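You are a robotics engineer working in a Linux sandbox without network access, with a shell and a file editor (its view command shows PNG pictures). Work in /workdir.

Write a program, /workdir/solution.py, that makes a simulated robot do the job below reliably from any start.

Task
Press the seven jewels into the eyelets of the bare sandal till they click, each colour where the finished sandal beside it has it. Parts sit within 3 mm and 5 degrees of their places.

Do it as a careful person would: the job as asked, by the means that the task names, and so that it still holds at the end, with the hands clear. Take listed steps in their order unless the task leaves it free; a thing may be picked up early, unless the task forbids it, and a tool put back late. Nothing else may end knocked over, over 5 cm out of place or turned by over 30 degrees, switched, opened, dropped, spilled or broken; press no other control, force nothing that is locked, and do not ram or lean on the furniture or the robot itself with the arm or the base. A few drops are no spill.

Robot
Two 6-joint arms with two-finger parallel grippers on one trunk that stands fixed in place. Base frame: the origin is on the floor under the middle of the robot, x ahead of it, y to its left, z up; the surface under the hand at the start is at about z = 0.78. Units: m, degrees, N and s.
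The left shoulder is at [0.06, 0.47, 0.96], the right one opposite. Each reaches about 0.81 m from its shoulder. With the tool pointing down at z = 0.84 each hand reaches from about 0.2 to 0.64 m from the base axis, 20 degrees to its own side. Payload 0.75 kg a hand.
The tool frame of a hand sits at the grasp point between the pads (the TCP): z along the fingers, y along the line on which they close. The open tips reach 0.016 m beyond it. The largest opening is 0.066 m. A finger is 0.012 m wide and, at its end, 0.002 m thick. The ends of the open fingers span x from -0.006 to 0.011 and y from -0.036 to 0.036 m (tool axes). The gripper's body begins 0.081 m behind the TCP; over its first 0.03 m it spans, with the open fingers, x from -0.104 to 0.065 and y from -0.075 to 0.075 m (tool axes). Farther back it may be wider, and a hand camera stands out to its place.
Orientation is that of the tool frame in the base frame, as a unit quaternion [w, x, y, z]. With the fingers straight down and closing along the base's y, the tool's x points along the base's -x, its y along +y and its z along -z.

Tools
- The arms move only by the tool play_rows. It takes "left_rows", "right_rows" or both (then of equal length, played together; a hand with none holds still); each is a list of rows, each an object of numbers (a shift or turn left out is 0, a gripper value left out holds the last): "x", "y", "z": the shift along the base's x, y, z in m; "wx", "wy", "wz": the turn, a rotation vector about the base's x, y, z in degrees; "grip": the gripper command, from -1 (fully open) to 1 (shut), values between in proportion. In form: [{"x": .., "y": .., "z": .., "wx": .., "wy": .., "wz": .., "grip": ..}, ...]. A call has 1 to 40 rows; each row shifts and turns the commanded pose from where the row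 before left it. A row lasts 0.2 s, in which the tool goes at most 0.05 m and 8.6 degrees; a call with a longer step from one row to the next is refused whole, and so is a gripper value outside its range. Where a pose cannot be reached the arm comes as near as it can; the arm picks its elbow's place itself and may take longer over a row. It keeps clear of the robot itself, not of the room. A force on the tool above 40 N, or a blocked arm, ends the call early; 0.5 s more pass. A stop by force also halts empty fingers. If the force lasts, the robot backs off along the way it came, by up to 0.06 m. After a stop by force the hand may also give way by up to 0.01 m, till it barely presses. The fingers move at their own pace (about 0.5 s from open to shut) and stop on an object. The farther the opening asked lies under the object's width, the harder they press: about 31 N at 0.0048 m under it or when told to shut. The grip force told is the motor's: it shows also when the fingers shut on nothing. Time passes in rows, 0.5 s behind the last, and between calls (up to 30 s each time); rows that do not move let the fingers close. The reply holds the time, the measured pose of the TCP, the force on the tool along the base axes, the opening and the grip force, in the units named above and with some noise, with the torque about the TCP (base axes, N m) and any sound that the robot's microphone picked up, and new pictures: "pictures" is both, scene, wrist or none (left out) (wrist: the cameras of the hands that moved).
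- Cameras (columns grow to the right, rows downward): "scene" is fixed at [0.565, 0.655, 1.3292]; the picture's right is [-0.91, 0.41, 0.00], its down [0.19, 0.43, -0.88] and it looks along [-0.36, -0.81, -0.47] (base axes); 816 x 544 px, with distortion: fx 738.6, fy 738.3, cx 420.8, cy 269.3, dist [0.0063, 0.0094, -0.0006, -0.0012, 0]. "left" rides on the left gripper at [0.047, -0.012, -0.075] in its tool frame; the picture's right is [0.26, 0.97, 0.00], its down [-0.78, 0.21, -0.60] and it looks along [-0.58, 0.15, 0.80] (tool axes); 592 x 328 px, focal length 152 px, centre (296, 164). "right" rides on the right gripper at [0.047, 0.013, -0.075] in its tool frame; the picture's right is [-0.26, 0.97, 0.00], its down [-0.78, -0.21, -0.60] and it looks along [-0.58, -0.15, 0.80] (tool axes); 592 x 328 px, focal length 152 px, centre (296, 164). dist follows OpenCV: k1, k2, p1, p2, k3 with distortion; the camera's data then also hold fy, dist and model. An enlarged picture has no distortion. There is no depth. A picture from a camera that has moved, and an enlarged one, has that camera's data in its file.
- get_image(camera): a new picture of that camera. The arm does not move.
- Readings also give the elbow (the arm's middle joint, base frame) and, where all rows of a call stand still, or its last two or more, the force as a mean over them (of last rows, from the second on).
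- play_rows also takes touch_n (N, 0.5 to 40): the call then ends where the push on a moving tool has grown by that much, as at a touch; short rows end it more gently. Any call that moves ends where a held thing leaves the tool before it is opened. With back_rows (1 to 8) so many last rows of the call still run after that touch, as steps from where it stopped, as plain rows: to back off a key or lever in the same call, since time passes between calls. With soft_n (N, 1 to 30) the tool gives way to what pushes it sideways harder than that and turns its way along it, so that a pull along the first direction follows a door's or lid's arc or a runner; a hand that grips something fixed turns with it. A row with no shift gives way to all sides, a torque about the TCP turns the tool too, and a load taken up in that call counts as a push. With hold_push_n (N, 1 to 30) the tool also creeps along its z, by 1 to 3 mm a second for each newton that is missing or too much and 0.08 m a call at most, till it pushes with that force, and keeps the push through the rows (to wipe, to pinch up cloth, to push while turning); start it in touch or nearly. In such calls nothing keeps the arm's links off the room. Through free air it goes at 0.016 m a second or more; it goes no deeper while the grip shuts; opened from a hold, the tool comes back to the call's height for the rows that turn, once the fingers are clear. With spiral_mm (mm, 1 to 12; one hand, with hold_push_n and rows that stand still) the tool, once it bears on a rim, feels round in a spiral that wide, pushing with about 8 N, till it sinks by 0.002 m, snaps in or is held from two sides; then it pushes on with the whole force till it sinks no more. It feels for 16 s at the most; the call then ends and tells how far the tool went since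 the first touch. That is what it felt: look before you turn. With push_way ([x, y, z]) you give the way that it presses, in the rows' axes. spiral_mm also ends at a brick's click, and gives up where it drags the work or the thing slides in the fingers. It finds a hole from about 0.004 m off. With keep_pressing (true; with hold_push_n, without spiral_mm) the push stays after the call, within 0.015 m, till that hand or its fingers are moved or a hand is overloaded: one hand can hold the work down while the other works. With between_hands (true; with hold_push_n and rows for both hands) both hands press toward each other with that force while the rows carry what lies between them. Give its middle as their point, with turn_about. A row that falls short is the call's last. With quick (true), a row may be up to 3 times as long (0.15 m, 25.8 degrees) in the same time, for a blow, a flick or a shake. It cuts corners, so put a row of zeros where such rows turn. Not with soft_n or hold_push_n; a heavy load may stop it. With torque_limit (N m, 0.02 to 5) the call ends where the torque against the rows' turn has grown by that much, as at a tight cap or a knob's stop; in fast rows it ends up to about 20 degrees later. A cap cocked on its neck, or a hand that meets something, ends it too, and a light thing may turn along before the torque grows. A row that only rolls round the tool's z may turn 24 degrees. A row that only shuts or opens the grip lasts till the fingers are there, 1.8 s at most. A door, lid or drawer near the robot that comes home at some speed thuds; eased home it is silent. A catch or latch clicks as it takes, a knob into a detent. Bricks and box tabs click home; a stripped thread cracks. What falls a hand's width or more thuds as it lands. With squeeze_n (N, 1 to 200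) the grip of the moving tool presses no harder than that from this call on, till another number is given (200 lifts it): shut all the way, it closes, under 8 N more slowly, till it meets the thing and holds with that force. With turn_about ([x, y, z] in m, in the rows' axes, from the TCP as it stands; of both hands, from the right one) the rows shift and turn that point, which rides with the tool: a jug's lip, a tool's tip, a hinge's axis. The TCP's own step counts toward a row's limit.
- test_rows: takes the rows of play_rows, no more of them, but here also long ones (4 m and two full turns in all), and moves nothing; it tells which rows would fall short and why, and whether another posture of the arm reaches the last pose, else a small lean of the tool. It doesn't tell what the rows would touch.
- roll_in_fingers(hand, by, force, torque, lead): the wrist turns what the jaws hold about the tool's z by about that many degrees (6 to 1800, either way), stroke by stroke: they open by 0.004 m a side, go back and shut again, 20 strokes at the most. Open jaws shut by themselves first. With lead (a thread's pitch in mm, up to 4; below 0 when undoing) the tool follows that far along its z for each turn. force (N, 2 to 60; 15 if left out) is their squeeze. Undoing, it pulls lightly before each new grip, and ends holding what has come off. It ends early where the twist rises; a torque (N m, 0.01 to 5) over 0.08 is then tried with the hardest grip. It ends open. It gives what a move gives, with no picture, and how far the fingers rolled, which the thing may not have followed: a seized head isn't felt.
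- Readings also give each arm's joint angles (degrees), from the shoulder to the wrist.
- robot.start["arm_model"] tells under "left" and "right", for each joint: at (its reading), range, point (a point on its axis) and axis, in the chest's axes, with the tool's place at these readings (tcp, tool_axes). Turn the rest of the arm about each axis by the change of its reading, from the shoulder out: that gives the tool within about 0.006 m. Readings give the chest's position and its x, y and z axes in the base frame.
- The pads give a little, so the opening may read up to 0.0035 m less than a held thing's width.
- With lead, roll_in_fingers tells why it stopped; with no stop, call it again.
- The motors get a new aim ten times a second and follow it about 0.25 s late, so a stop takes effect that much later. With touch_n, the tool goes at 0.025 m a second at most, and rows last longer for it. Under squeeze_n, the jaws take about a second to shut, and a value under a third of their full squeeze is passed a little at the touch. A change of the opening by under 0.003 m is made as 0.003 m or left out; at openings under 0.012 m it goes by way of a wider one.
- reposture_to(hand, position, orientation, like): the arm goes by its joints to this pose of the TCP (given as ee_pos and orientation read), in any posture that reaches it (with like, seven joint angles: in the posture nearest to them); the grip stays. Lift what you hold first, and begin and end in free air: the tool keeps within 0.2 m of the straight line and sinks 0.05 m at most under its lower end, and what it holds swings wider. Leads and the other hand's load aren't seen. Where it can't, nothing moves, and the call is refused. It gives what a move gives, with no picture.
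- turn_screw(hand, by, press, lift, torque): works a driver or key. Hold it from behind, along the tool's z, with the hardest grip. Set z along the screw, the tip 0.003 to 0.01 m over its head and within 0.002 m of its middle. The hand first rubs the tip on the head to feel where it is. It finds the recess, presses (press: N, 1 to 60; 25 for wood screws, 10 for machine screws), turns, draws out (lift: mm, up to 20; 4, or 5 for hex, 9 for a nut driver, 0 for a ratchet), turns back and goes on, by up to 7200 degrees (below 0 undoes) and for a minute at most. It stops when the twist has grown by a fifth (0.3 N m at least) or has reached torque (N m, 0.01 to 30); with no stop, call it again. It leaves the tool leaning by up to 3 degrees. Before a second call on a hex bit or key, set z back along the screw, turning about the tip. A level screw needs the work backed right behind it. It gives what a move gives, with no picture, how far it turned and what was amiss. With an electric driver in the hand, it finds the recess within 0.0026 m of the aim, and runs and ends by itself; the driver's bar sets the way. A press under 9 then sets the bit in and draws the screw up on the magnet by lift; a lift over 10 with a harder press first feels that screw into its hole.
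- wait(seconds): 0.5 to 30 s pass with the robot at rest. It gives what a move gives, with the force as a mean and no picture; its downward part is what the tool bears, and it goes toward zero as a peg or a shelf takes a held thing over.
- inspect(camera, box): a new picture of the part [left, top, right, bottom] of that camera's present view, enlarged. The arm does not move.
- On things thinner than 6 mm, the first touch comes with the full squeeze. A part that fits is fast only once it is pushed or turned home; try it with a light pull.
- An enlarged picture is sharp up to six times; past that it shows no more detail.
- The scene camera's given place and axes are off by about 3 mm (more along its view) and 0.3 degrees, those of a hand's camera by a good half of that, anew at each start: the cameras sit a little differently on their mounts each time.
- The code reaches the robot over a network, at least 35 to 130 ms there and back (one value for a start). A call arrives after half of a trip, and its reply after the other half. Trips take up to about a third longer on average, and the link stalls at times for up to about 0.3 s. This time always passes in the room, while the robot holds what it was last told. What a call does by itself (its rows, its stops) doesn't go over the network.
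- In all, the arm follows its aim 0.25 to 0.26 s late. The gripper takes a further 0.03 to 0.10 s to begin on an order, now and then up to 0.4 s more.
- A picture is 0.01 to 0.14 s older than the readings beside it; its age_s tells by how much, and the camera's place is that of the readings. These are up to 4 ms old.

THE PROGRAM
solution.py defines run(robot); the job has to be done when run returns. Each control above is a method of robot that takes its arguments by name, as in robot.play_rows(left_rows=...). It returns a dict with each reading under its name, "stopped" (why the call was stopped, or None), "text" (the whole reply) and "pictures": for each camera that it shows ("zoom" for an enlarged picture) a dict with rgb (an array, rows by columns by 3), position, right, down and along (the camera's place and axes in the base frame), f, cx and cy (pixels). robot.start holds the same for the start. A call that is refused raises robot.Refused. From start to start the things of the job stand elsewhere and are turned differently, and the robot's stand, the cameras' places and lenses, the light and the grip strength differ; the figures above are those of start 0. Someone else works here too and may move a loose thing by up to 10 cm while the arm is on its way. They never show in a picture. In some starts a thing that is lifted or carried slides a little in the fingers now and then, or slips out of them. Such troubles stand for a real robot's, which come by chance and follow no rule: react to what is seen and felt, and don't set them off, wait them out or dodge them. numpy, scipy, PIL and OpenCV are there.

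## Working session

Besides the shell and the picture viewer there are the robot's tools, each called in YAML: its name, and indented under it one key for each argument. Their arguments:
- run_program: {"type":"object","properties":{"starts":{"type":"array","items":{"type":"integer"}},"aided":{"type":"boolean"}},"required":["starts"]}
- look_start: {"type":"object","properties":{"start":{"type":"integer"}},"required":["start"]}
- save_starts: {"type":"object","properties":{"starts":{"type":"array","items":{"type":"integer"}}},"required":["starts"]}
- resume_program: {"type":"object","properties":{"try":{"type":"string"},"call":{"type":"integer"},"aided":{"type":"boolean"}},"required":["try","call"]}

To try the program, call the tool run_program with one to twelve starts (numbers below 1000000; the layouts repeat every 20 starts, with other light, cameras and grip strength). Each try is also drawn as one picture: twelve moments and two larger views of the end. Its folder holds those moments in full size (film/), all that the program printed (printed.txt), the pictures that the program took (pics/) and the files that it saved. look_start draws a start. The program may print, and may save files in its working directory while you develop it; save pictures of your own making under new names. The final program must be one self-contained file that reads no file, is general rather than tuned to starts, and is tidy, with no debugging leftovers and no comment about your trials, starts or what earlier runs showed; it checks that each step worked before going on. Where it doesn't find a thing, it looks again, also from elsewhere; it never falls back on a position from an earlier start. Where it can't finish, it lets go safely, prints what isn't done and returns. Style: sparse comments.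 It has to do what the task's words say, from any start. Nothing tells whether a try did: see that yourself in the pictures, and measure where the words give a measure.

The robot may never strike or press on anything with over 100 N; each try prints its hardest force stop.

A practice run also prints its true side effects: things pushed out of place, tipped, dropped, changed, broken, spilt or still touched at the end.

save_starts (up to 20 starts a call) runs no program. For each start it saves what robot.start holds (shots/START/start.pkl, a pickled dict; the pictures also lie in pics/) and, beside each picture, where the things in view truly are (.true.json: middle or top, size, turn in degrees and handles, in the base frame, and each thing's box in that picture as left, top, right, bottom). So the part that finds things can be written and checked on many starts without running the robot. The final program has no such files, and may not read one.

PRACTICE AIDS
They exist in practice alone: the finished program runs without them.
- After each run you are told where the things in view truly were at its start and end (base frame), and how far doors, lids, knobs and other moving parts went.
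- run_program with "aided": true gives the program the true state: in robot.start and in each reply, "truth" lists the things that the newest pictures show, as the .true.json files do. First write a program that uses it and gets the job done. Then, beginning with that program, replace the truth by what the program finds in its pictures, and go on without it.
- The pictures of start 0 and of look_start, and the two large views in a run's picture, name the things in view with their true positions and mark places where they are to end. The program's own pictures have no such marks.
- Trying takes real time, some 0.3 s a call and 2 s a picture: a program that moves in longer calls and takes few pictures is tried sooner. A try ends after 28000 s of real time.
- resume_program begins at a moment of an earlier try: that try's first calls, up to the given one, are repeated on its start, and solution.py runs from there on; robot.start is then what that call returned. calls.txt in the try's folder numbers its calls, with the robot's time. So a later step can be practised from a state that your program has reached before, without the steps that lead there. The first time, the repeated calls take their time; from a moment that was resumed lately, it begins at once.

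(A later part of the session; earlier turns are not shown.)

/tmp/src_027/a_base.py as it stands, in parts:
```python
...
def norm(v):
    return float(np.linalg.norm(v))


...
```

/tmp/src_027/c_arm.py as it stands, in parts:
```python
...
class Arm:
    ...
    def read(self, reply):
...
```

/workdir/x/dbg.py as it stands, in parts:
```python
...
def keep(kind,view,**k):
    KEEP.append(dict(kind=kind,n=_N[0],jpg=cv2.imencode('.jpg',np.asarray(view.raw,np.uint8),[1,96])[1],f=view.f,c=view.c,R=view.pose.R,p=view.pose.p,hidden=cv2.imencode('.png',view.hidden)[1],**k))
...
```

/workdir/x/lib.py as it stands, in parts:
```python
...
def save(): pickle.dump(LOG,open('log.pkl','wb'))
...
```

```bash
cd /workdir && grep -n "FAILED" -B4 runs/027_start116/log.txt | cut -c1-175 | head -40
```

```text
68-  57   78.7   !! play_rows {'left hand out of reach, approached as far as the arm can': 'row 2 (row 2: joint 3, 5 at its end (1 is at the shoulder); short by 0.01 m and 5.0
69-  57   78.7   !! far off left [ 41.7  -8.9 -47.1] F [ 7.  -9.2  8.1]
70-  58   78.7   n20 jewel s-0.39 fit0.19 at [450.3 -37.3 922.7] tilt 48 local [-100.8  -82.4   77.5] [ 0.11  0.78 -0.62] tone None
71-  59   78.7   n21 jewel s0.34 fit0.41 at [379.1 -92.9 908.7] tilt 37 local [ -33.6 -140.3   99.6] [ 0.57 -0.36 -0.74] tone [139. 139. 171.]
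72:  59   78.7 FAILED the jewel is not where it was
--
81-  66   86.0   !! play_rows {'left hand out of reach, approached as far as the arm can': 'row 2 (row 2: joint 3, 5 at its end (1 is at the shoulder); short by 0.01 m and 5.0
82-  66   86.0   !! far off left [ 35.   -8.2 -38.5] F [-4.6  5.4 -2. ]
83-  67   86.0   n24 jewel s-0.27 fit0.15 at [413. -17. 901.] tilt 62 local [-66.7 -64.2  97. ] [-0.09  0.89 -0.44] tone [157. 150. 125.]
84-  68   86.0   n25 jewel s0.38 fit0.50 at [377.1 -95.3 911.4] tilt 69 local [ -31.5 -143.1   88.6] [-0.05  0.95 -0.32] tone [157. 135. 143.]
85:  68   86.0 FAILED the jewel is not where it was
--
94-  75   93.3   !! play_rows {'left hand out of reach, approached as far as the arm can': 'row 2 (row 2: joint 3, 5 at its end (1 is at the shoulder); short by 0.009 m and 6.
95-  75   93.3   !! far off left [ 32.7 -11.9 -38.6] F [-3.1  3.8 -0.2]
96-  76   93.3   n28 jewel s-0.34 fit0.25 at [448.4 -33.4 925.3] tilt 42 local [-95.1 -80.1  68.4] [ 0.17  0.7  -0.7 ] tone None
97-  77   93.3   n29 jewel s0.39 fit0.51 at [ 380.5 -101.4  900.4] tilt 65 local [ -35.  -151.9  101.2] [-0.01  0.92 -0.38] tone [150. 125. 112.]
98:  77   93.3 FAILED the jewel is not where it was
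--
148- 130  186.3   !! play_rows {'left hand out of reach, approached as far as the arm can': 'row 2 (row 2: joint 3, 5 at its end (1 is at the shoulder); short by 0.007 m and 6
149- 130  186.3   !! far off left [ 31.8  -9.4 -12.4] F [-6.2  7.5 -5.9]
150- 131  186.3   n44 jewel s0.07 fit0.59 at [449.  -25.8 917.6] tilt 92 local [-89.1 -71.6  34.1] [-0.33  0.94  0.03] tone [186. 179. 154.]
151- 132  186.3   n45 jewel s0.49 fit0.54 at [382.6 -82.  910.1] tilt 45 local [ -28.5 -132.2   51.2] [ 0.8  -0.24 -0.55] tone [148. 136. 123.]
152: 132  186.3 FAILED the jewel is not where it was
--
161- 139  193.7   !! play_rows {'left hand out of reach, approached as far as the arm can': 'row 2 (row 2: joint 3, 5 at its end (1 is at the shoulder); short by 0.003 m and 5
162- 139  193.7   !! far off left [ 22.  -10.2 -14.9] F [ 4.  -4.6  3.5]
163- 140  193.7   n48 jewel s-0.32 fit0.26 at [443.2 -27.  920.3] tilt 48 local [-84.4 -75.5  50.8] [ 0.19  0.77 -0.6 ] tone None
164- 141  193.7   n49 jewel s0.24 fit0.50 at [447.9 -20.9 928.8] tilt 75 local [-87.2 -68.6  43.8] [-0.08  0.97 -0.23] tone [202. 196. 169.]
165: 141  193.7 FAILED the jewel is not where it was
--
225- 196  269.1   offset h6 [-0.3 -0.3  6.2] F [ 3.  -3.2 -3.7] held None
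226- 198  271.0   n70 strap s0.80 [373.4 108.8 849.4] [ 0.16 -0.24 -3.15] xoooooo
227- 198  271.0   support 0.80
228- 198  271.0   offset h0 [ 1.8 -1.8  1.7] F [-0.2 -0.6  4.2] held None
229: 198  271.0 FAILED the hand came down beside the eyelet
```

```bash
cd /workdir && cat > pr.py <<'E'
import glob,re,sys,numpy as np
np.set_printoptions(precision=1,suppress=True,linewidth=200)
def vec(s): return np.array(list(map(float,s.split())))
A=[]
for d in sorted(sum([glob.glob('runs/%s_start*/log.txt'%r) for r in sys.argv[1:]],[])):
    L=open(d).read().split('\n'); rows=[]
    for i,l in enumerate(L):
        if 'offset h0' in l and 'None' not in l:
            v=[vec(x) for x in re.findall(r'\[([^\]]*)\]',l)]
            prev=[x for x in L[i-4:i] if 'offset h11' in x][-1]; p=vec(re.findall(r'\[([^\]]*)\]',prev)[0])
            st=vec(re.findall(r'\[([^\]]*)\]',[x for x in L[i-3:i] if 'strap s' in x][-1])[0])
            u=st[:2]-[60,470]; u/=np.linalg.norm(u); t=np.array([-u[1],u[0]])
            zs=[];Fs=[];snap=pop=0
            for x in L[i+1:i+9]:
                if 'grip None' in x: w=re.findall(r'\[([^\]]*)\]',x); zs.append(vec(w[1])[2]); Fs.append(vec(w[0])[2])
                elif 'snap' in x: snap=1
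                elif 'pop' in x: pop=1
                elif '!!' not in x: break
            rows.append((p[:2]@u,p[:2]@t,v[0][:2]@u,v[0][:2]@t,v[0][2],v[2][2],len(zs),(zs[0]-zs[-1]) if zs else 0,Fs[-1] if Fs else 0,snap,pop))
    R=np.array(rows); A+=rows
    print(d[5:17],'rad11 %4.1f rad0 %4.1f±%.1f tan0 %4.1f±%.1f z0 %.1f held %.1f'%(R[:,0].mean(),R[:,2].mean(),R[:,2].std(),R[:,3].mean(),R[:,3].std(),np.median(R[:,4]),np.median(R[:,5])),' '.join('%d:%.0f/%.0f%s'%(r[6],r[7],r[8],'P' if r[10] else '' if r[9] else '-') for r in R))
A=np.array(A); np.save('/tmp/pr.npy',A)
E
python3 pr.py 023 024 027
```

```text
023_start19/ rad11 -0.4 rad0  0.0±0.3 tan0  0.1±0.4 z0 0.6 held 13.1 2:1/23 2:1/19 2:1/19 1:0/15 2:1/20
023_start21/ rad11 -0.0 rad0  0.3±0.6 tan0 -0.1±0.4 z0 2.2 held 11.0 2:5/18 0:0/0- 2:4/17 3:9/20 1:0/16 1:0/18 1:0/15 2:3/19
023_start24/ rad11  0.0 rad0  0.1±0.4 tan0 -0.3±0.4 z0 2.3 held 10.5 3:7/21 3:12/24 3:10/25 3:7/27- 3:10/20 3:14/20 3:8/20
023_start26/ rad11  0.0 rad0  0.6±0.3 tan0 -0.0±0.4 z0 1.4 held 12.6 2:2/19 2:1/18 2:2/18 2:1/16 1:0/18 1:0/12 2:3/18
023_start27/ rad11  0.0 rad0  0.4±0.4 tan0 -0.2±0.3 z0 2.6 held 11.2 1:0/18 1:0/17 1:0/16 1:0/16 2:1/16 2:2/18 0:0/0-
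023_start30/ rad11 -0.0 rad0 -0.2±0.4 tan0 -0.1±0.5 z0 1.8 held 11.7 1:0/14 2:3/20 2:1/20 1:0/13 1:0/15 2:2/19 2:2/19
023_start31/ rad11 -0.1 rad0  0.5±0.3 tan0 -0.3±0.4 z0 2.9 held 11.2 1:0/20 1:0/14 1:0/16 1:0/15 2:1/20 2:2/20 1:0/18
023_start33/ rad11  0.1 rad0  0.2±0.5 tan0 -0.1±0.5 z0 2.2 held 11.5 1:0/13 1:0/17 1:0/16 1:0/17 1:0/17 1:0/13 2:3/18
023_start34/ rad11  0.2 rad0  0.7±0.2 tan0  0.0±0.4 z0 2.2 held 11.1 1:0/17 2:1/17 2:2/19 1:0/14 1:0/14 2:9/11- 3:13/18-
023_start35/ rad11 -0.2 rad0  0.5±1.3 tan0  0.0±0.9 z0 3.1 held 12.1 1:0/14 2:2/22 2:2/21 0:0/0- 2:1/22 2:1/20 1:0/16 1:0/19
023_start36/ rad11  0.1 rad0  0.5±0.5 tan0 -0.3±0.2 z0 1.9 held 10.6 0:0/0- 1:0/15 1:0/16 1:0/13 2:1/21 1:0/13 1:0/15 1:0/15
023_start37/ rad11 -0.3 rad0 -0.0±0.4 tan0 -0.1±0.4 z0 1.9 held 12.2 2:1/19 1:0/19 1:0/15 1:0/14 1:0/17 2:2/20 2:5/16
024_start20/ rad11 -0.1 rad0  0.0±0.3 tan0 -0.4±0.4 z0 1.9 held 12.0 1:0/18 1:0/14 1:0/16 1:0/13 1:0/14 2:1/21 2:1/18
024_start22/ rad11 -0.0 rad0  0.0±0.5 tan0  0.1±0.3 z0 1.3 held 12.6 1:0/16 2:2/17 1:0/14 1:0/15 2:1/21 1:0/15 1:0/16
024_start23/ rad11  0.1 rad0  0.2±0.3 tan0 -0.1±0.4 z0 1.9 held 12.1 1:0/16 1:0/17 1:0/16 2:3/19 1:0/17 2:3/22 1:0/17
024_start25/ rad11 -0.1 rad0  0.4±0.3 tan0 -0.0±0.4 z0 1.6 held 11.3 3:7/22 3:10/23 3:6/22 1:0/14 3:10/23- 2:6/18P 3:6/22
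024_start28/ rad11 -0.3 rad0  0.3±0.3 tan0 -0.2±0.3 z0 2.5 held 11.1 2:3/19 2:5/19 1:0/15 1:0/15 1:0/14 2:9/16- 2:7/17-
024_start29/ rad11  0.1 rad0  0.0±0.5 tan0 -0.3±0.4 z0 2.3 held 11.7 2:2/23 1:0/17 1:0/16 2:4/19 1:0/15 1:0/16 1:0/13
024_start32/ rad11  0.2 rad0  0.1±0.5 tan0  0.1±0.6 z0 2.0 held 11.2 1:0/16 1:0/15 1:0/12 1:0/15 1:0/12 1:0/15 1:0/15
024_start38/ rad11  0.1 rad0  0.5±0.5 tan0 -0.0±0.3 z0 1.4 held 13.0 1:0/15 2:1/19 2:1/20 1:0/17 2:1/20 2:4/20 1:0/17
024_start39/ rad11  0.0 rad0 -0.0±0.6 tan0 -0.3±0.3 z0 3.0 held 12.1 1:0/15 3:11/25 3:9/19 2:5/20 2:4/17 2:3/20 2:5/17
024_start41/ rad11  0.2 rad0  0.2±0.4 tan0 -0.3±0.6 z0 1.5 held 11.7 2:2/19 2:2/21 2:2/18 2:2/19 2:2/19 1:0/16 1:0/13
024_start44/ rad11  0.1 rad0  0.1±0.5 tan0 -0.2±0.6 z0 2.1 held 11.1 1:0/17 2:1/21 1:0/16 1:0/16 2:1/19 1:0/18 2:2/21
024_start56/ rad11 -0.0 rad0  0.5±1.1 tan0 -0.4±0.8 z0 2.2 held 11.0 1:0/13 0:0/0- 0:0/0- 1:0/16 2:3/19 2:5/17 2:3/17 1:0/16 2:5/17
027_start111 rad11  0.1 rad0  0.1±0.3 tan0  0.0±0.5 z0 2.7 held 10.8 3:11/21P 3:7/21 1:0/15 2:5/19 3:14/24P 1:0/15 1:0/16
027_start112 rad11 -0.1 rad0  0.5±0.7 tan0 -0.3±0.3 z0 2.0 held 13.8 1:0/14 1:0/15 0:0/0- 2:1/21 2:2/23 1:0/17 1:0/15 2:2/17
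027_start113 rad11 -0.3 rad0  0.4±0.5 tan0  0.0±0.3 z0 1.4 held 11.6 2:2/21 1:0/18 2:1/20 0:0/0- 1:0/18 1:0/16 2:2/21 1:0/14
027_start114 rad11 -0.0 rad0  0.3±0.5 tan0 -0.1±0.3 z0 2.0 held 11.9 1:0/19 1:0/15 1:0/16 1:0/18 1:0/17 1:0/18 1:0/16
027_start115 rad11  0.2 rad0  0.2±0.3 tan0 -0.1±0.5 z0 2.7 held 11.3 3:11/18 2:8/17- 3:10/26 3:10/23 2:8/17 3:9/26 3:13/24
027_start116 rad11 -0.2 rad0  0.3±0.6 tan0 -0.2±0.4 z0 2.1 held 10.9 2:7/17- 2:4/17 2:7/19 3:8/21 3:13/24- 3:16/19 1:0/14
027_start117 rad11  0.1 rad0  0.3±0.3 tan0 -0.2±0.5 z0 2.9 held 11.7 1:0/14 1:0/13 2:1/21 1:0/16 1:0/17 1:0/17 2:1/20
027_start118 rad11 -0.1 rad0  0.3±0.3 tan0 -0.5±0.6 z0 2.8 held 10.3 1:0/19 1:0/13 1:0/19 1:0/17 1:0/16 2:2/18 1:0/19
027_start119 rad11 -0.0 rad0  0.6±0.9 tan0  0.3±0.4 z0 2.5 held 13.4 0:0/0- 2:7/16 2:2/20 1:0/13 2:2/20 2:6/18 2:4/17 1:0/18
027_start126 rad11 -0.0 rad0  0.5±0.2 tan0  0.1±0.4 z0 1.7 held 11.5 1:0/16 1:0/14 1:0/16 1:0/17 1:0/16 1:0/16 2:3/20
027_start130 rad11 -0.1 rad0 -0.1±0.4 tan0 -0.2±0.4 z0 2.1 held 11.8 2:2/19 2:1/18 1:0/16 1:0/17 1:0/14 1:0/13 2:3/18
027_start131 rad11 -0.1 rad0  0.4±0.4 tan0 -0.4±0.4 z0 2.2 held 11.3 3:11/20 3:10/21 3:13/21- 3:13/18 3:13/21 3:9/20 3:10/20
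```

```bash
cd /workdir && sed -n 60,72p runs/027_start116/log.txt | cut -c1-330; python3 - <<'E'
import pickle,numpy as np
np.set_printoptions(precision=0,suppress=True,linewidth=200)
K=[k for k in pickle.load(open('runs/027_start116/keep.pkl','rb')) if k['kind']=='move' and k['side']=='left']
for k in K[4:22]: print(k['by'],np.degrees(k['q0']),np.degrees(k['goal']),np.degrees(k['q']),k['miss'][:3]*1e3)
E
python3 - <<'E'
import glob,re
for d in sorted(glob.glob('/workdir/runs/02[347]_start*/log.txt')):
    L=open(d).read().split('\n'); out=[]
    for i,l in enumerate(L):
        if l.endswith('PRESS_WITH_TIPS'):
            s='';n=0
            for x in L[i+1:]:
                if re.search(r'\d [A-Z_]{4,}$',x): break
                if 'grip None' in x: n+=1
                if 'snap' in x: s+='S'
                if 'pop' in x: s+='P'
                if 'FAILED' in x: s+='F'
            out.append('%d%s'%(n,s))
        if 'filled ' in l: out.append(l.split()[-1])
    if len(out)>1: print(d[14:26],' '.join(out))
E
```

```text
  46   62.5   gap 1.7
  47   64.4    right grip 1 {'squeeze_n': 6} w 4.4 F [-4.5  -1.98  4.27] [ 433.8 -282.9  800.3]
  48   65.8    right grip 1 {'squeeze_n': 200} w 3.9 F [-5.39 -2.11  2.49] [ 433.6 -282.9  800.3]
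  50   69.1 HAND_OVER
  51   69.1   n18 jewel s0.86 fit0.86 at [ 446.9 -272.6  815.8] tilt 88 local [16.3 -1.4 13.7] [0.99 0.05 0.15] tone [205. 199. 175.]
  52   70.6   !! play_rows {'left hand out of reach, approached as far as the arm can': 'row 2 (row 2: joint 3, 5 at its end (1 is at the shoulder); short by 0.02 m and 0.0 degrees)'}
  52   70.6   !! far off left [-35.  286.7 -43.9] F [ 1.1 -1.   2.3]
  55   76.4   n19 jewel s0.80 fit0.81 at [419.8 -40.7 906.4] tilt 48 local [16.1 -1.5 14.6] [0.99 0.05 0.14] tone [243. 240. 226.]
  57   78.7   !! play_rows {'left hand out of reach, approached as far as the arm can': 'row 2 (row 2: joint 3, 5 at its end (1 is at the shoulder); short by 0.01 m and 5.0 degrees)'}
  57   78.7   !! far off left [ 41.7  -8.9 -47.1] F [ 7.  -9.2  8.1]
  58   78.7   n20 jewel s-0.39 fit0.19 at [450.3 -37.3 922.7] tilt 48 local [-100.8  -82.4   77.5] [ 0.11  0.78 -0.62] tone None
  59   78.7   n21 jewel s0.34 fit0.41 at [379.1 -92.9 908.7] tilt 37 local [ -33.6 -140.3   99.6] [ 0.57 -0.36 -0.74] tone [139. 139. 171.]
  59   78.7 FAILED the jewel is not where it was
travel [ 55.  55.   3.  -0. 126.  55.] [ 27.  94. -92.   1. 178.  28.] [ 55.  56.   2.  -0. 126.  54.] [-34. 285. -56.]
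travel [ 55.  56.   2.  -0. 126.  54.] [ 27.  94. -92.   1. 178.  28.] [ 55.  57.   2.  -0. 126.  54.] [-35. 286. -50.]
travel [ 55.  57.   2.  -0. 126.  54.] [ 27.  94. -92.   1. 178.  28.] [ 55.  57.   3.  -0. 126.  54.] [-35. 287. -44.]
hand_over [ 55.  57.   3.  -0. 126.  54.] [ 40.  99. -66.  37. 107.  64.] [ 54.  58.   2.   0. 126.  54.] [ 42.  -9. -47.]
shift [ 54.  58.   2.   0. 126.  54.] [ 52.  55.   3.   6. 130.  54.] [ 54.  58.   3.   1. 125.  54.] [ 5. -2. 46.]
travel [ 54.  58.   3.   1. 125.  54.] [ 27.  94. -92.   1. 178.  28.] [ 54.  58.   3.   0. 125.  54.] [-38. 287. -34.]
hand_over [ 54.  58.   3.   0. 126.  54.] [ 40.  99. -67.  37. 108.  65.] [ 54.  58.   3.   1. 125.  53.] [ 35.  -8. -38.]
shift [ 54.  58.   3.   1. 125.  53.] [ 52.  55.   5.   7. 129.  54.] [ 54.  58.   5.   1. 125.  53.] [ 5. -2. 47.]
travel [ 54.  58.   5.   1. 125.  53.] [ 27.  94. -92.   1. 178.  28.] [ 54.  58.   2.   1. 126.  53.] [-40. 285. -39.]
hand_over [ 54.  58.   2.   1. 126.  53.] [ 40.  99. -67.  38. 107.  65.] [ 53.  58.   3.   2. 126.  52.] [ 33. -12. -39.]
shift [ 53.  58.   3.   2. 126.  52.] [ 51.  56.   3.   7. 130.  53.] [ 53.  58.   3.   2. 126.  52.] [ 5. -3. 38.]
travel [ 53.  58.   3.   2. 126.  52.] [ 27.  94. -92.   1. 178.  28.] [ 53.  59.   2.   2. 126.  52.] [-42. 284. -30.]
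travel [ 53.  59.   2.   2. 126.  52.] [ 27.  94. -92.   1. 178.  28.] [ 53.  59.   2.   2. 126.  52.] [-43. 283. -26.]
travel [ 53.  59.   2.   2. 126.  52.] [ 27.  94. -92.   1. 178.  28.] [ 53.  60.   3.   2. 126.  52.] [-44. 284. -14.]
travel [ 53.  60.   3.   2. 126.  52.] [ 27.  94. -92.   1. 178.  28.] [ 53.  61.   2.   2. 126.  52.] [-45. 284. -13.]
hand_over [ 53.  61.   2.   2. 126.  52.] [ 38. 104. -71.  40. 103.  64.] [ 53.  62.   4.   3. 125.  51.] [ 32.  -9. -12.]
shift [ 53.  62.   4.   3. 125.  51.] [ 50.  59.   5.   8. 129.  51.] [ 52.  61.   5.   3. 125.  51.] [ 7. -5. 38.]
travel [ 52.  61.   5.   3. 125.  51.] [ 27.  94. -92.   1. 178.  28.] [ 52.  61.   5.   3. 125.  51.] [-49. 282.  -1.]
023_start24/ CCooCox 2S CCCCCCC
023_start34/ CxoCCCC 2S CCxCCCC 2S CCCCCCC
024_start25/ xCCoCoC 2S xxxoxxx 4 xxxoxxx 4 xxxoxxx 4F xxxoxxx 4 xxxoxxx 2S CCCCCCC
024_start28/ CCCoCxC 2S CCCxCCC 2S CCCCCCC
027_start111 xoooooo 2S xxooxxx 4 xxooxxx 4 xxooxxx 4F xxooxxx 2S CCCCCCC
027_start115 xoCoooo 2S CCCCCCC
027_start116 xoooooo 0F xoooooo 2S CxoCCoC 2S CCCCCCC
027_start131 CxooCoo 1S CCCCCCC
```

```bash
cd /workdir && sed -n 1,34p runs/027_start116/log.txt | grep -v "spot \[" | cut -c1-260; python3 - <<'E'
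import pickle,numpy as np
np.set_printoptions(precision=0,suppress=True,linewidth=200)
K=[k for k in pickle.load(open('runs/027_start116/keep.pkl','rb')) if k['kind']=='move' and k['side']=='left']
for k in K[0:4]+K[22:30]: print(k['by'],np.degrees(k['q0']),np.degrees(k['goal']),np.degrees(k['q']),k['miss'][:3]*1e3,k['way'][:3]*1e3)
E
grep -c "out of reach" runs/02[2347]_*/log.txt | grep -v ":0"; grep -c "far off" runs/02[2347]_*/log.txt | grep -v ":0"
```

```text
   2    5.9   !! play_rows {'stopped': 'stopped in row 19 (left hand): the arm was blocked; the commanded pose is now the measured one'}
   5    8.9   calib 0.45 [-1.8 -1.3  0.6]
   7   10.9   calib 0.48 [-1.8 -1.3  0.6]
   9   13.0   calib 0.45 [-1.6 -1.3  0.8]
  11   15.1   calib 0.49 [-1.6 -1.4  0.9]
  11   15.1 STUDY_SANDALS
  11   15.1 SEEK_STRAP
  12   16.3   !! play_rows {'left hand out of reach, approached as far as the arm can': 'row 2 (row 2: joint 3, 5 at its end (1 is at the shoulder); short by 0.015 m and 0.0 degrees)'}
  12   16.3   !! far off left [ 56.4 134.7  48.5] F [-1.4  2.3 -6.1]
  13   16.3   n0 guesses [400. 170. 849.] [(array([507.5, 108.7, 873.4]), 0.0), (array([386.8, 107.3, 849. ]), 0.39), (array([328.9,  77.4, 873.4]), 0.0), (array([470.8, 132.8, 849. ]), 0.13)]
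  14   16.3   n1 strap s0.98 [387.  105.6 851.3] [ 0.62 -5.87  1.6 ] ooooooo
  14   16.3   bare ooooooo
  14   16.3   lean left [-5.27  2.67  0.  ]
  14   16.3 SEEK_STRAP
  15   18.1   !! play_rows {'left hand out of reach, approached as far as the arm can': 'row 2 (row 2: joint 3, 5 at its end (1 is at the shoulder); short by 0.009 m and 1.0 degrees)'}
  15   18.1   !! far off left [72.8 84.9 40.1] F [-4.2  6.  -4.6]
  16   18.1   n2 guesses [447.4 103.3 849. ] [(array([495.6, 109.5, 849. ]), 0.0), (array([366.6, 103.5, 849. ]), 0.38), (array([558.2, 103.7, 824.7]), -0.45), (array([453.9, 133.1, 824.7]), 0.26)]
  17   18.1   n3 strap s0.19 [364.8  99.9 851.3] [ 0.55 -2.48 -0.25] xxxxxxx
  18   18.1   n4 strap s0.29 [551.6  94.8 829.2] [  4.92   1.51 -39.24] xxxxxxx
  19   18.1   n5 strap s0.24 [453.6 130.7 824.5] [ 2.52 -2.43 88.59] xxxxxxx
  20   20.5   !! play_rows {'left hand out of reach, approached as far as the arm can': 'row 2 (row 2: joint 3, 5 at its end (1 is at the shoulder); short by 0.018 m and 2.0 degrees)'}
  20   20.5   !! far off left [128.9  98.3  33.6] F [-1.   1.7  0.2]
  21   20.5   n6 guesses [537.4 103.3 849. ] [(array([494.1, 108. , 849. ]), 0.42), (array([453.4, 132.7, 824.7]), 0.0), (array([557.8, 103.4, 824.7]), -0.44), (array([613.7, 236. , 874.4]), 0.0)]
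  22   20.5   n7 strap s0.90 [492.3 107.  845.3] [0.73 0.49 1.81] xxxxxxx
  22   20.5   bare xxxxxxx
  22   20.5   lean left [-5.28  1.8   0.  ]
  23   20.5   tones [[216, 115, 107], [234, 235, 225], [236, 237, 229], [118, 194, 133], [115, 196, 135], [118, 144, 208], [116, 143, 210]]
  24   22.5   !! play_rows {'left hand out of reach, approached as far as the arm can': 'row 2 (row 2: joint 3, 5 at its end (1 is at the shoulder); short by 0.021 m and 0.0 degrees)'}
  24   22.5   !! far off left [-33.7 284.7 -61.4] F [ 6.  -8.2  7.6]
  24   22.5 FETCH
  25   23.6   !! play_rows {'left hand out of reach, approached as far as the arm can': 'row 2 (row 2: joint 3, 5 at its end (1 is at the shoulder); short by 0.019 m and 0.0 degrees)'}
  25   23.6   !! far off left [-34.4 284.9 -56.4] F [ 2.  -4.4  5.2]
  28   27.8   n8 board s0.95 [428.9  11.8 808.1] [ 4.16  2.97 -0.45]
  28   27.8   lean right [-5.11  0.05  0.  ]
travel [ 57.  55.   1.   0. 126.  56.] [ 41.  64. -31.   0. 147.  41.] [ 56.  55.   4.   0. 125.  56.] [ 56. 135.  48.] [ 59. 136.  38.]
travel [ 56.  55.   4.   0. 125.  56.] [ 43.  62. -24.   0. 134.  43.] [ 55.  55.   2.  -0. 126.  55.] [73. 85. 40.] [79. 91. 47.]
travel [ 55.  55.   2.  -0. 126.  55.] [ 37.  63. -24.   0. 124.  37.] [ 55.  55.   2.  -0. 126.  55.] [129.  98.  34.] [134. 102.  34.]
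travel [ 55.  55.   2.  -0. 126.  55.] [ 27.  94. -92.   1. 178.  28.] [ 55.  55.   3.  -0. 126.  55.] [-34. 285. -61.] [-32. 285. -68.]
hand_over [ 52.  61.   5.   3. 125.  51.] [ 40.  99. -68.  37. 109.  65.] [ 52.  60.   4.   3. 125.  50.] [ 22. -10. -15.] [ 22. -10.  -8.]
shift [ 52.  60.   4.   3. 125.  50.] [ 50.  56.   7.   9. 128.  50.] [ 51.  56.   7.   3. 126.  49.] [ 10. -17.  15.] [ 9. -3. 39.]
travel [ 51.  56.   7.   3. 126.  49.] [ 27.  -8. 115.   0.  73.  27.] [ 31. -10. 115.  -5.  73.  32.] [  2.  -0. -10.] [-48. 267. -33.]
hand_over [ 31. -11. 115.  -5.  73.  32.] [39. 21. 93. 60. 45.  2.] [40. 21. 94. 57. 41.  1.] [-1. -1.  8.] [  76. -293.  -17.]
approach [40. 21. 94. 57. 40.  1.] [ 51.  23. 103.  86.  13. -20.] [ 52.  23. 104.  99.   9. -36.] [ 4. -1.  4.] [-19. -39. -47.]
take [ 52.  23. 104.  99.   9. -36.] [46. 32. 83. 51. 41. 13.] [47. 31. 85. 47. 36. 13.] [ 0. -0.  1.] [ 12. -17.   2.]
take [47. 31. 85. 47. 36. 13.] [45. 33. 81. 49. 42. 14.] [47. 32. 82. 45. 37. 15.] [ 0. -0.  0.] [ 8. -3.  3.]
take [47. 32. 82. 45. 37. 15.] [46. 35. 79. 50. 41. 15.] [48. 34. 81. 45. 36. 15.] [-1.  1. -0.] [ -1. -10.  -8.]
runs/022_start11/log.txt:2
runs/023_start24/log.txt:1
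runs/027_start116/log.txt:23
runs/027_start126/log.txt:2
runs/027_start130/log.txt:5
runs/022_start11/log.txt:9
runs/022_start15/log.txt:1
runs/022_start16/log.txt:2
runs/022_start17/log.txt:1
runs/022_start18/log.txt:10
runs/022_start6/log.txt:2
runs/023_start19/log.txt:1
runs/023_start24/log.txt:1
runs/023_start26/log.txt:1
runs/023_start30/log.txt:1
runs/023_start34/log.txt:1
runs/023_start37/log.txt:2
runs/024_start20/log.txt:2
runs/024_start22/log.txt:8
runs/024_start23/log.txt:1
runs/024_start28/log.txt:1
runs/024_start32/log.txt:1
runs/024_start38/log.txt:2
runs/024_start44/log.txt:5
runs/027_start111/log.txt:1
runs/027_start112/log.txt:1
runs/027_start114/log.txt:1
runs/027_start116/log.txt:24
runs/027_start117/log.txt:1
runs/027_start118/log.txt:1
runs/027_start119/log.txt:1
runs/027_start126/log.txt:1
runs/027_start130/log.txt:4
runs/027_start131/log.txt:1
```

save_starts:
  starts: [116,108,126,130,136,156,176,196,200,201,202,203,204,205,206,207,208,209,210,211]

```text
shots/116: start.pkl, pics/000_scene.true.json, pics/000_right.true.json, pics/000_left.true.json
shots/108: start.pkl, pics/000_scene.true.json, pics/000_right.true.json, pics/000_left.true.json
shots/126: start.pkl, pics/000_scene.true.json, pics/000_right.true.json, pics/000_left.true.json
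shots/130: start.pkl, pics/000_scene.true.json, pics/000_right.true.json, pics/000_left.true.json
shots/136: start.pkl, pics/000_scene.true.json, pics/000_right.true.json, pics/000_left.true.json
shots/156: start.pkl, pics/000_scene.true.json, pics/000_right.true.json, pics/000_left.true.json
shots/176: start.pkl, pics/000_scene.true.json, pics/000_right.true.json, pics/000_left.true.json
shots/196: start.pkl, pics/000_scene.true.json, pics/000_right.true.json, pics/000_left.true.json
shots/200: start.pkl, pics/000_scene.true.json, pics/000_right.true.json, pics/000_left.true.json
shots/201: start.pkl, pics/000_scene.true.json, pics/000_right.true.json, pics/000_left.true.json
shots/202: start.pkl, pics/000_scene.true.json, pics/000_right.true.json, pics/000_left.true.json
shots/203: start.pkl, pics/000_scene.true.json, pics/000_right.true.json, pics/000_left.true.json
shots/204: start.pkl, pics/000_scene.true.json, pics/000_right.true.json, pics/000_left.true.json
shots/205: start.pkl, pics/000_scene.true.json, pics/000_right.true.json, pics/000_left.true.json
shots/206: start.pkl, pics/000_scene.true.json, pics/000_right.true.json, pics/000_left.true.json
shots/207: start.pkl, pics/000_scene.true.json, pics/000_right.true.json, pics/000_left.true.json
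shots/208: start.pkl, pics/000_scene.true.json, pics/000_right.true.json, pics/000_left.true.json
shots/209: start.pkl, pics/000_scene.true.json, pics/000_right.true.json, pics/000_left.true.json
shots/210: start.pkl, pics/000_scene.true.json, pics/000_right.true.json, pics/000_left.true.json
shots/211: start.pkl, pics/000_scene.true.json, pics/000_right.true.json, pics/000_left.true.json
```

```bash
cd /workdir && python3 - <<'E'
import pickle,glob,numpy as np
np.set_printoptions(precision=2,suppress=True,linewidth=200)
for f in sorted(glob.glob('shots/*/start.pkl'),key=lambda f:int(f.split('/')[1])):
    s=pickle.load(open(f,'rb'))
    print(f.split('/')[1].rjust(3),*[(np.array(s[a+'_ee_pos']),np.round(s[a+'_joint angles']).astype(int)[[0,1,3,4,5,6]]) for a in('left','right')].__str__().replace('array','').replace('(','').replace(')','').replace('  ',' ').split())
print(s['arm_model']['left']['range'])
E
head -3 runs/027_start116/calls.txt; grep -h "out of reach" runs/027_start1{26,30}/log.txt runs/023_start24/log.txt | cut -c1-220
```

```text
  0 [[0.28, 0.07, 1.06], [61, 20, 62, 0, 98, 61], [ 0.32, -0.15, 1.05], [51, 12, 76, 0, 93, 51]]
  1 [[0.35, 0.02, 1.01], [ 57, 44, 32, 0, 105, 57], [ 0.3 , -0.29, 1.11], [ 37, -10, 91, 0, 100, 37]]
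  2 [[0.34, 0.11, 1.01], [53, 20, 72, 0, 89, 52], [ 0.42, -0.24, 1.01], [33, 14, 80, 0, 87, 33]]
  3 [[0.4 , 0.47, 1.04], [ 0, -4, 99, 0, 85, 0], [ 0.26, -0.38, 1.11], [ 23, -25, 105, 0, 101, 23]]
  4 [[0.33, 0.13, 1.01], [52, 16, 78, 0, 87, 52], [ 0.33, -0.13, 1.01], [52, 16, 78, 0, 87, 52]]
  5 [[0.28, 0.05, 1.08], [ 62, 26, 48, 0, 107, 61], [ 0.36, -0.21, 1.01], [41, 9, 87, 0, 84, 41]]
  6 [[0.29, 0.04, 1.05], [ 62, 29, 49, 0, 103, 62], [ 0.38, -0.25, 1.06], [34, 7, 83, 0, 92, 34]]
  7 [[0.32, 0.14, 1.01], [51, 13, 83, 0, 86, 51], [ 0.32, -0.14, 1.01], [51, 13, 82, 0, 86, 51]]
  8 [[ 0.29, -0. , 1.01], [ 64, 39, 40, 0, 102, 64], [ 0.36, -0.4 , 1.09], [12, -9, 95, 0, 95, 12]]
  9 [[ 0.29, -0.01, 1.01], [ 65, 41, 37, 0, 103, 64], [ 0.36, -0.46, 1.15], [ 1, -10, 84, 0, 106, 1]]
 10 [[0.28, 0.08, 1.07], [61, 19, 63, 0, 99, 61], [ 0.29, -0.2 , 1.14], [ 49, 1, 73, 0, 106, 49]]
 11 [[0.31, 0.17, 1.05], [50, 7, 83, 0, 91, 50], [ 0.33, -0.12, 1.04], [52, 16, 73, 0, 92, 52]]
 12 [[0.28, 0.08, 1.05], [61, 19, 65, 0, 97, 61], [ 0.33, -0.13, 1.01], [52, 15, 79, 0, 87, 51]]
 13 [[ 0.29, -0.02, 1.01], [ 65, 46, 28, 0, 107, 65], [ 0.34, -0.4 , 1.09], [ 14, -12, 98, 0, 95, 14]]
 14 [[0.32, 0.14, 1.01], [51, 12, 83, 0, 86, 51], [ 0.27, -0.11, 1.07], [60, 12, 72, 0, 97, 60]]
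 15 [[0.35, 0.02, 1.01], [ 57, 42, 34, 0, 104, 57], [ 0.33, -0.26, 1.11], [ 38, -2, 83, 0, 100, 38]]
 16 [[ 0.29, -0. , 1.01], [ 64, 38, 42, 0, 101, 64], [ 0.41, -0.35, 1.08], [19, 2, 84, 0, 94, 19]]
 17 [[0.34, 0.08, 1.01], [54, 25, 63, 0, 92, 54], [ 0.26, -0.12, 1.1 ], [ 60, 10, 69, 0, 102, 60]]
 18 [[0.3 , 0.18, 1.11], [ 50, 6, 73, 0, 103, 50], [ 0.33, -0.12, 1.01], [52, 18, 74, 0, 88, 52]]
 19 [[0.35, 0.03, 1.01], [ 56, 40, 40, 0, 102, 56], [ 0.38, -0.41, 1.09], [10, -5, 90, 0, 96, 10]]
108 [[0.4 , 0.47, 1.04], [ 0, -4, 99, 0, 85, 0], [ 0.33, -0.33, 1.1 ], [ 28, -10, 94, 0, 97, 28]]
116 [[ 0.29, -0.01, 1.05], [ 64, 51, 9, 0, 120, 64], [ 0.37, -0.39, 1.04], [ 15, -6, 101, 0, 86, 15]]
126 [[0.28, 0.08, 1.05], [61, 18, 67, 0, 96, 60], [ 0.29, -0.21, 1.13], [ 49, 0, 76, 0, 104, 49]]
130 [[0.27, 0.09, 1.06], [60, 16, 70, 0, 96, 60], [ 0.37, -0.19, 1.01], [42, 12, 83, 0, 86, 42]]
136 [[0.29, 0.02, 1.04], [ 63, 32, 48, 0, 101, 63], [ 0.31, -0.28, 1.1 ], [37, -7, 90, 0, 97, 37]]
156 [[ 0.29, -0.01, 1.01], [ 65, 41, 36, 0, 104, 64], [ 0.38, -0.45, 1.11], [ 4, -7, 88, 0, 99, 4]]
176 [[0.29, 0.01, 1.05], [ 64, 37, 38, 0, 107, 63], [ 0.33, -0.4 , 1.1 ], [ 14, -14, 97, 0, 97, 14]]
196 [[0.29, 0.02, 1.06], [ 63, 37, 35, 0, 109, 63], [ 0.32, -0.27, 1.13], [ 38, -4, 81, 0, 104, 38]]
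200 [[0.27, 0.1 , 1.07], [60, 15, 68, 0, 98, 60], [ 0.31, -0.16, 1.08], [51, 9, 75, 0, 97, 50]]
201 [[0.35, 0.06, 1.01], [55, 30, 56, 0, 95, 54], [ 0.29, -0.21, 1.13], [ 49, 0, 77, 0, 104, 49]]
202 [[0.33, 0.14, 1.01], [51, 14, 81, 0, 86, 51], [ 0.27, -0.1 , 1.08], [ 60, 15, 66, 0, 100, 60]]
203 [[ 0.29, -0. , 1.01], [ 64, 38, 42, 0, 101, 64], [ 0.35, -0.39, 1.11], [ 15, -10, 92, 0, 99, 15]]
204 [[0.33, 0.12, 1.01], [52, 18, 75, 0, 88, 52], [ 0.33, -0.13, 1.01], [52, 16, 78, 0, 87, 52]]
205 [[0.28, 0.09, 1.05], [61, 17, 69, 0, 95, 60], [ 0.3 , -0.19, 1.13], [ 50, 3, 74, 0, 104, 49]]
206 [[0.35, 0.06, 1.01], [55, 31, 54, 0, 96, 55], [ 0.33, -0.25, 1.11], [ 39, 0, 80, 0, 101, 38]]
207 [[0.31, 0.17, 1.09], [50, 8, 74, 0, 99, 50], [ 0.33, -0.13, 1.04], [52, 15, 74, 0, 92, 52]]
208 [[0.4 , 0.47, 1.04], [ 0, -4, 99, 0, 85, 0], [ 0.34, -0.44, 1.09], [ 7, -15, 100, 0, 96, 7]]
209 [[0.4 , 0.47, 1.04], [ 0, -4, 99, 0, 86, 0], [ 0.28, -0.42, 1.1 ], [ 12, -24, 105, 0, 99, 12]]
210 [[0.28, 0.09, 1.08], [ 61, 18, 62, 0, 102, 60], [ 0.29, -0.2 , 1.11], [ 49, 0, 80, 0, 100, 49]]
211 [[0.32, 0.15, 1.06], [51, 12, 75, 0, 94, 51], [ 0.37, -0.19, 1.01], [42, 13, 82, 0, 86, 42]]
[[-175.0, 175.0], [-104.0, 70.0], [0.0, 0.0], [2.0, 178.0], [-175.0, 175.0], [-105.0, 126.0], [-175.0, 175.0]]
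1 1.0 s play_rows
2 5.9 s play_rows
3 6.9 s play_rows
 577  935.9   !! play_rows {'right hand out of reach, approached as far as the arm can': 'row 25 (row 25: joint 5 at its end (1 is at the shoulder); short by 0.003 m and 5.0 degrees)'}
 805 1326.3   !! play_rows {'right hand out of reach, approached as far as the arm can': 'row 22 (row 22: joint 6 at its end (1 is at the shoulder); short by 0.005 m and 8.0 degrees)'}
 847 1462.0   !! play_rows {'right hand out of reach, approached as far as the arm can': 'row 25 (row 25: joint 5 at its end (1 is at the shoulder); short by 0.004 m and 8.0 degrees)'}
 922 1602.4   !! play_rows {'right hand out of reach, approached as far as the arm can': 'row 25 (row 25: joint 5 at its end (1 is at the shoulder); short by 0.004 m and 6.0 degrees)'}
 997 1742.8   !! play_rows {'right hand out of reach, approached as far as the arm can': 'row 25 (row 25: joint 5 at its end (1 is at the shoulder); short by 0.002 m and 3.0 degrees)'}
1072 1881.2   !! play_rows {'right hand out of reach, approached as far as the arm can': 'row 25 (row 25: joint 5 at its end (1 is at the shoulder); short by 0.002 m and 3.0 degrees)'}
1147 2020.7   !! play_rows {'right hand out of reach, approached as far as the arm can': 'row 25 (row 25: joint 5 at its end (1 is at the shoulder); short by 0.002 m and 3.0 degrees)'}
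 752 1156.3   !! play_rows {'right hand out of reach, approached as far as the arm can': 'row 21 (row 21: joint 6 at its end (1 is at the shoulder); short by 0.002 m and 3.0 degrees)'}
```

```bash
cd /workdir && grep -h "calib" runs/02[2347]_*/log.txt | awk '{printf "%s ", $4} END{print ""}' | fold -w 200; python3 - <<'E'
import pickle,glob,numpy as np
np.set_printoptions(precision=0,suppress=True,linewidth=200)
for d in sorted(glob.glob('runs/02[347]_start*/')):
    if '116' in d: continue
    for k in pickle.load(open(d+'keep.pkl','rb')):
        if k['kind']=='move' and (np.linalg.norm(k['miss'][:3])>0.015 or np.linalg.norm(k['miss'][3:])>0.1):
            print(d[5:-1],k['side'],k['by'],np.degrees(k['q0']),np.degrees(k['q']),k['miss'][:3]*1e3,np.degrees(k['miss'][3:]))
E
```

```text
0.68 0.73 0.66 0.67 0.75 0.74 0.81 0.74 0.68 0.58 0.84 0.73 0.74 0.73 0.65 0.76 0.77 0.53 0.53 0.53 0.61 0.73 0.83 0.76 0.82 0.82 0.71 0.77 0.73 0.76 0.68 0.65 0.63 0.77 0.8 0.69 0.7 0.71 0.65 0.79 0.
7 0.62 0.64 0.86 0.83 0.85 0.67 0.73 0.79 0.79 0.62 0.79 0.71 0.65 0.69 0.76 0.69 0.73 0.67 0.71 0.68 0.69 0.59 0.8 0.69 0.81 0.75 0.57 0.65 0.78 0.78 0.79 0.67 0.45 0.48 0.45 0.49 0.79 0.73 0.77 0.7 
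0.82 0.79 0.76 0.58 0.65 0.67 0.84 0.58 
023_start24 right pick [ 37.  14. 101.   1.  62.  36.] [ 27.  52.  48.  15. 112. 175.] [14.  1. -5.] [-18.   5. -25.]
027_start119 left calibrate [ 64.  44.  21.   0. 117.  63.] [ 26. -10. 114.   1.  75.  26.] [  3.  -4. -15.] [1. 0. 0.]
027_start126 right pick [31. 17. 97.  3. 68. 29.] [  18.   64.   30.   25.  125. -138.] [ 3. -1. -2.] [ 5. -1.  5.]
027_start126 right pick [ 32.  15. 100.   3.  67.  31.] [ 22.  54.  46.  16. 116. 175.] [14.  2. -3.] [-17.   5. -23.]
027_start130 right pick [49. 19. 95. -1. 68. 50.] [ 45.  57.  38.   3. 116.   7.] [22. 24.  8.] [-0. -1.  1.]
027_start130 right travel [ 35.  56.  31.   3.  81. 165.] [ 41.  37.  34.   1. 114.  41.] [ -5.  -2. -21.] [ 0. -3. -0.]
027_start130 right pick [33. 17. 96. -0. 68. 33.] [  23.   63.   30.   17.  125. -136.] [6. 1. 1.] [11.  1. 12.]
027_start130 right pick [31. 16. 97. -0. 67. 31.] [  22.   62.   31.   16.  125. -139.] [ 6. -1. -0.] [10.  0. 10.]
027_start130 right pick [31. 16. 98. -1. 67. 31.] [  21.   62.   32.   16.  125. -143.] [5. 0. 0.] [8. 0. 8.]
027_start130 right pick [31. 16. 98. -1. 67. 31.] [  21.   62.   33.   15.  125. -143.] [ 5. -0.  0.] [ 8. -0.  8.]
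027_start130 right pick [31. 16. 98. -0. 67. 31.] [  21.   62.   33.   16.  125. -142.] [ 5.  0. -0.] [ 8. -0.  8.]
```

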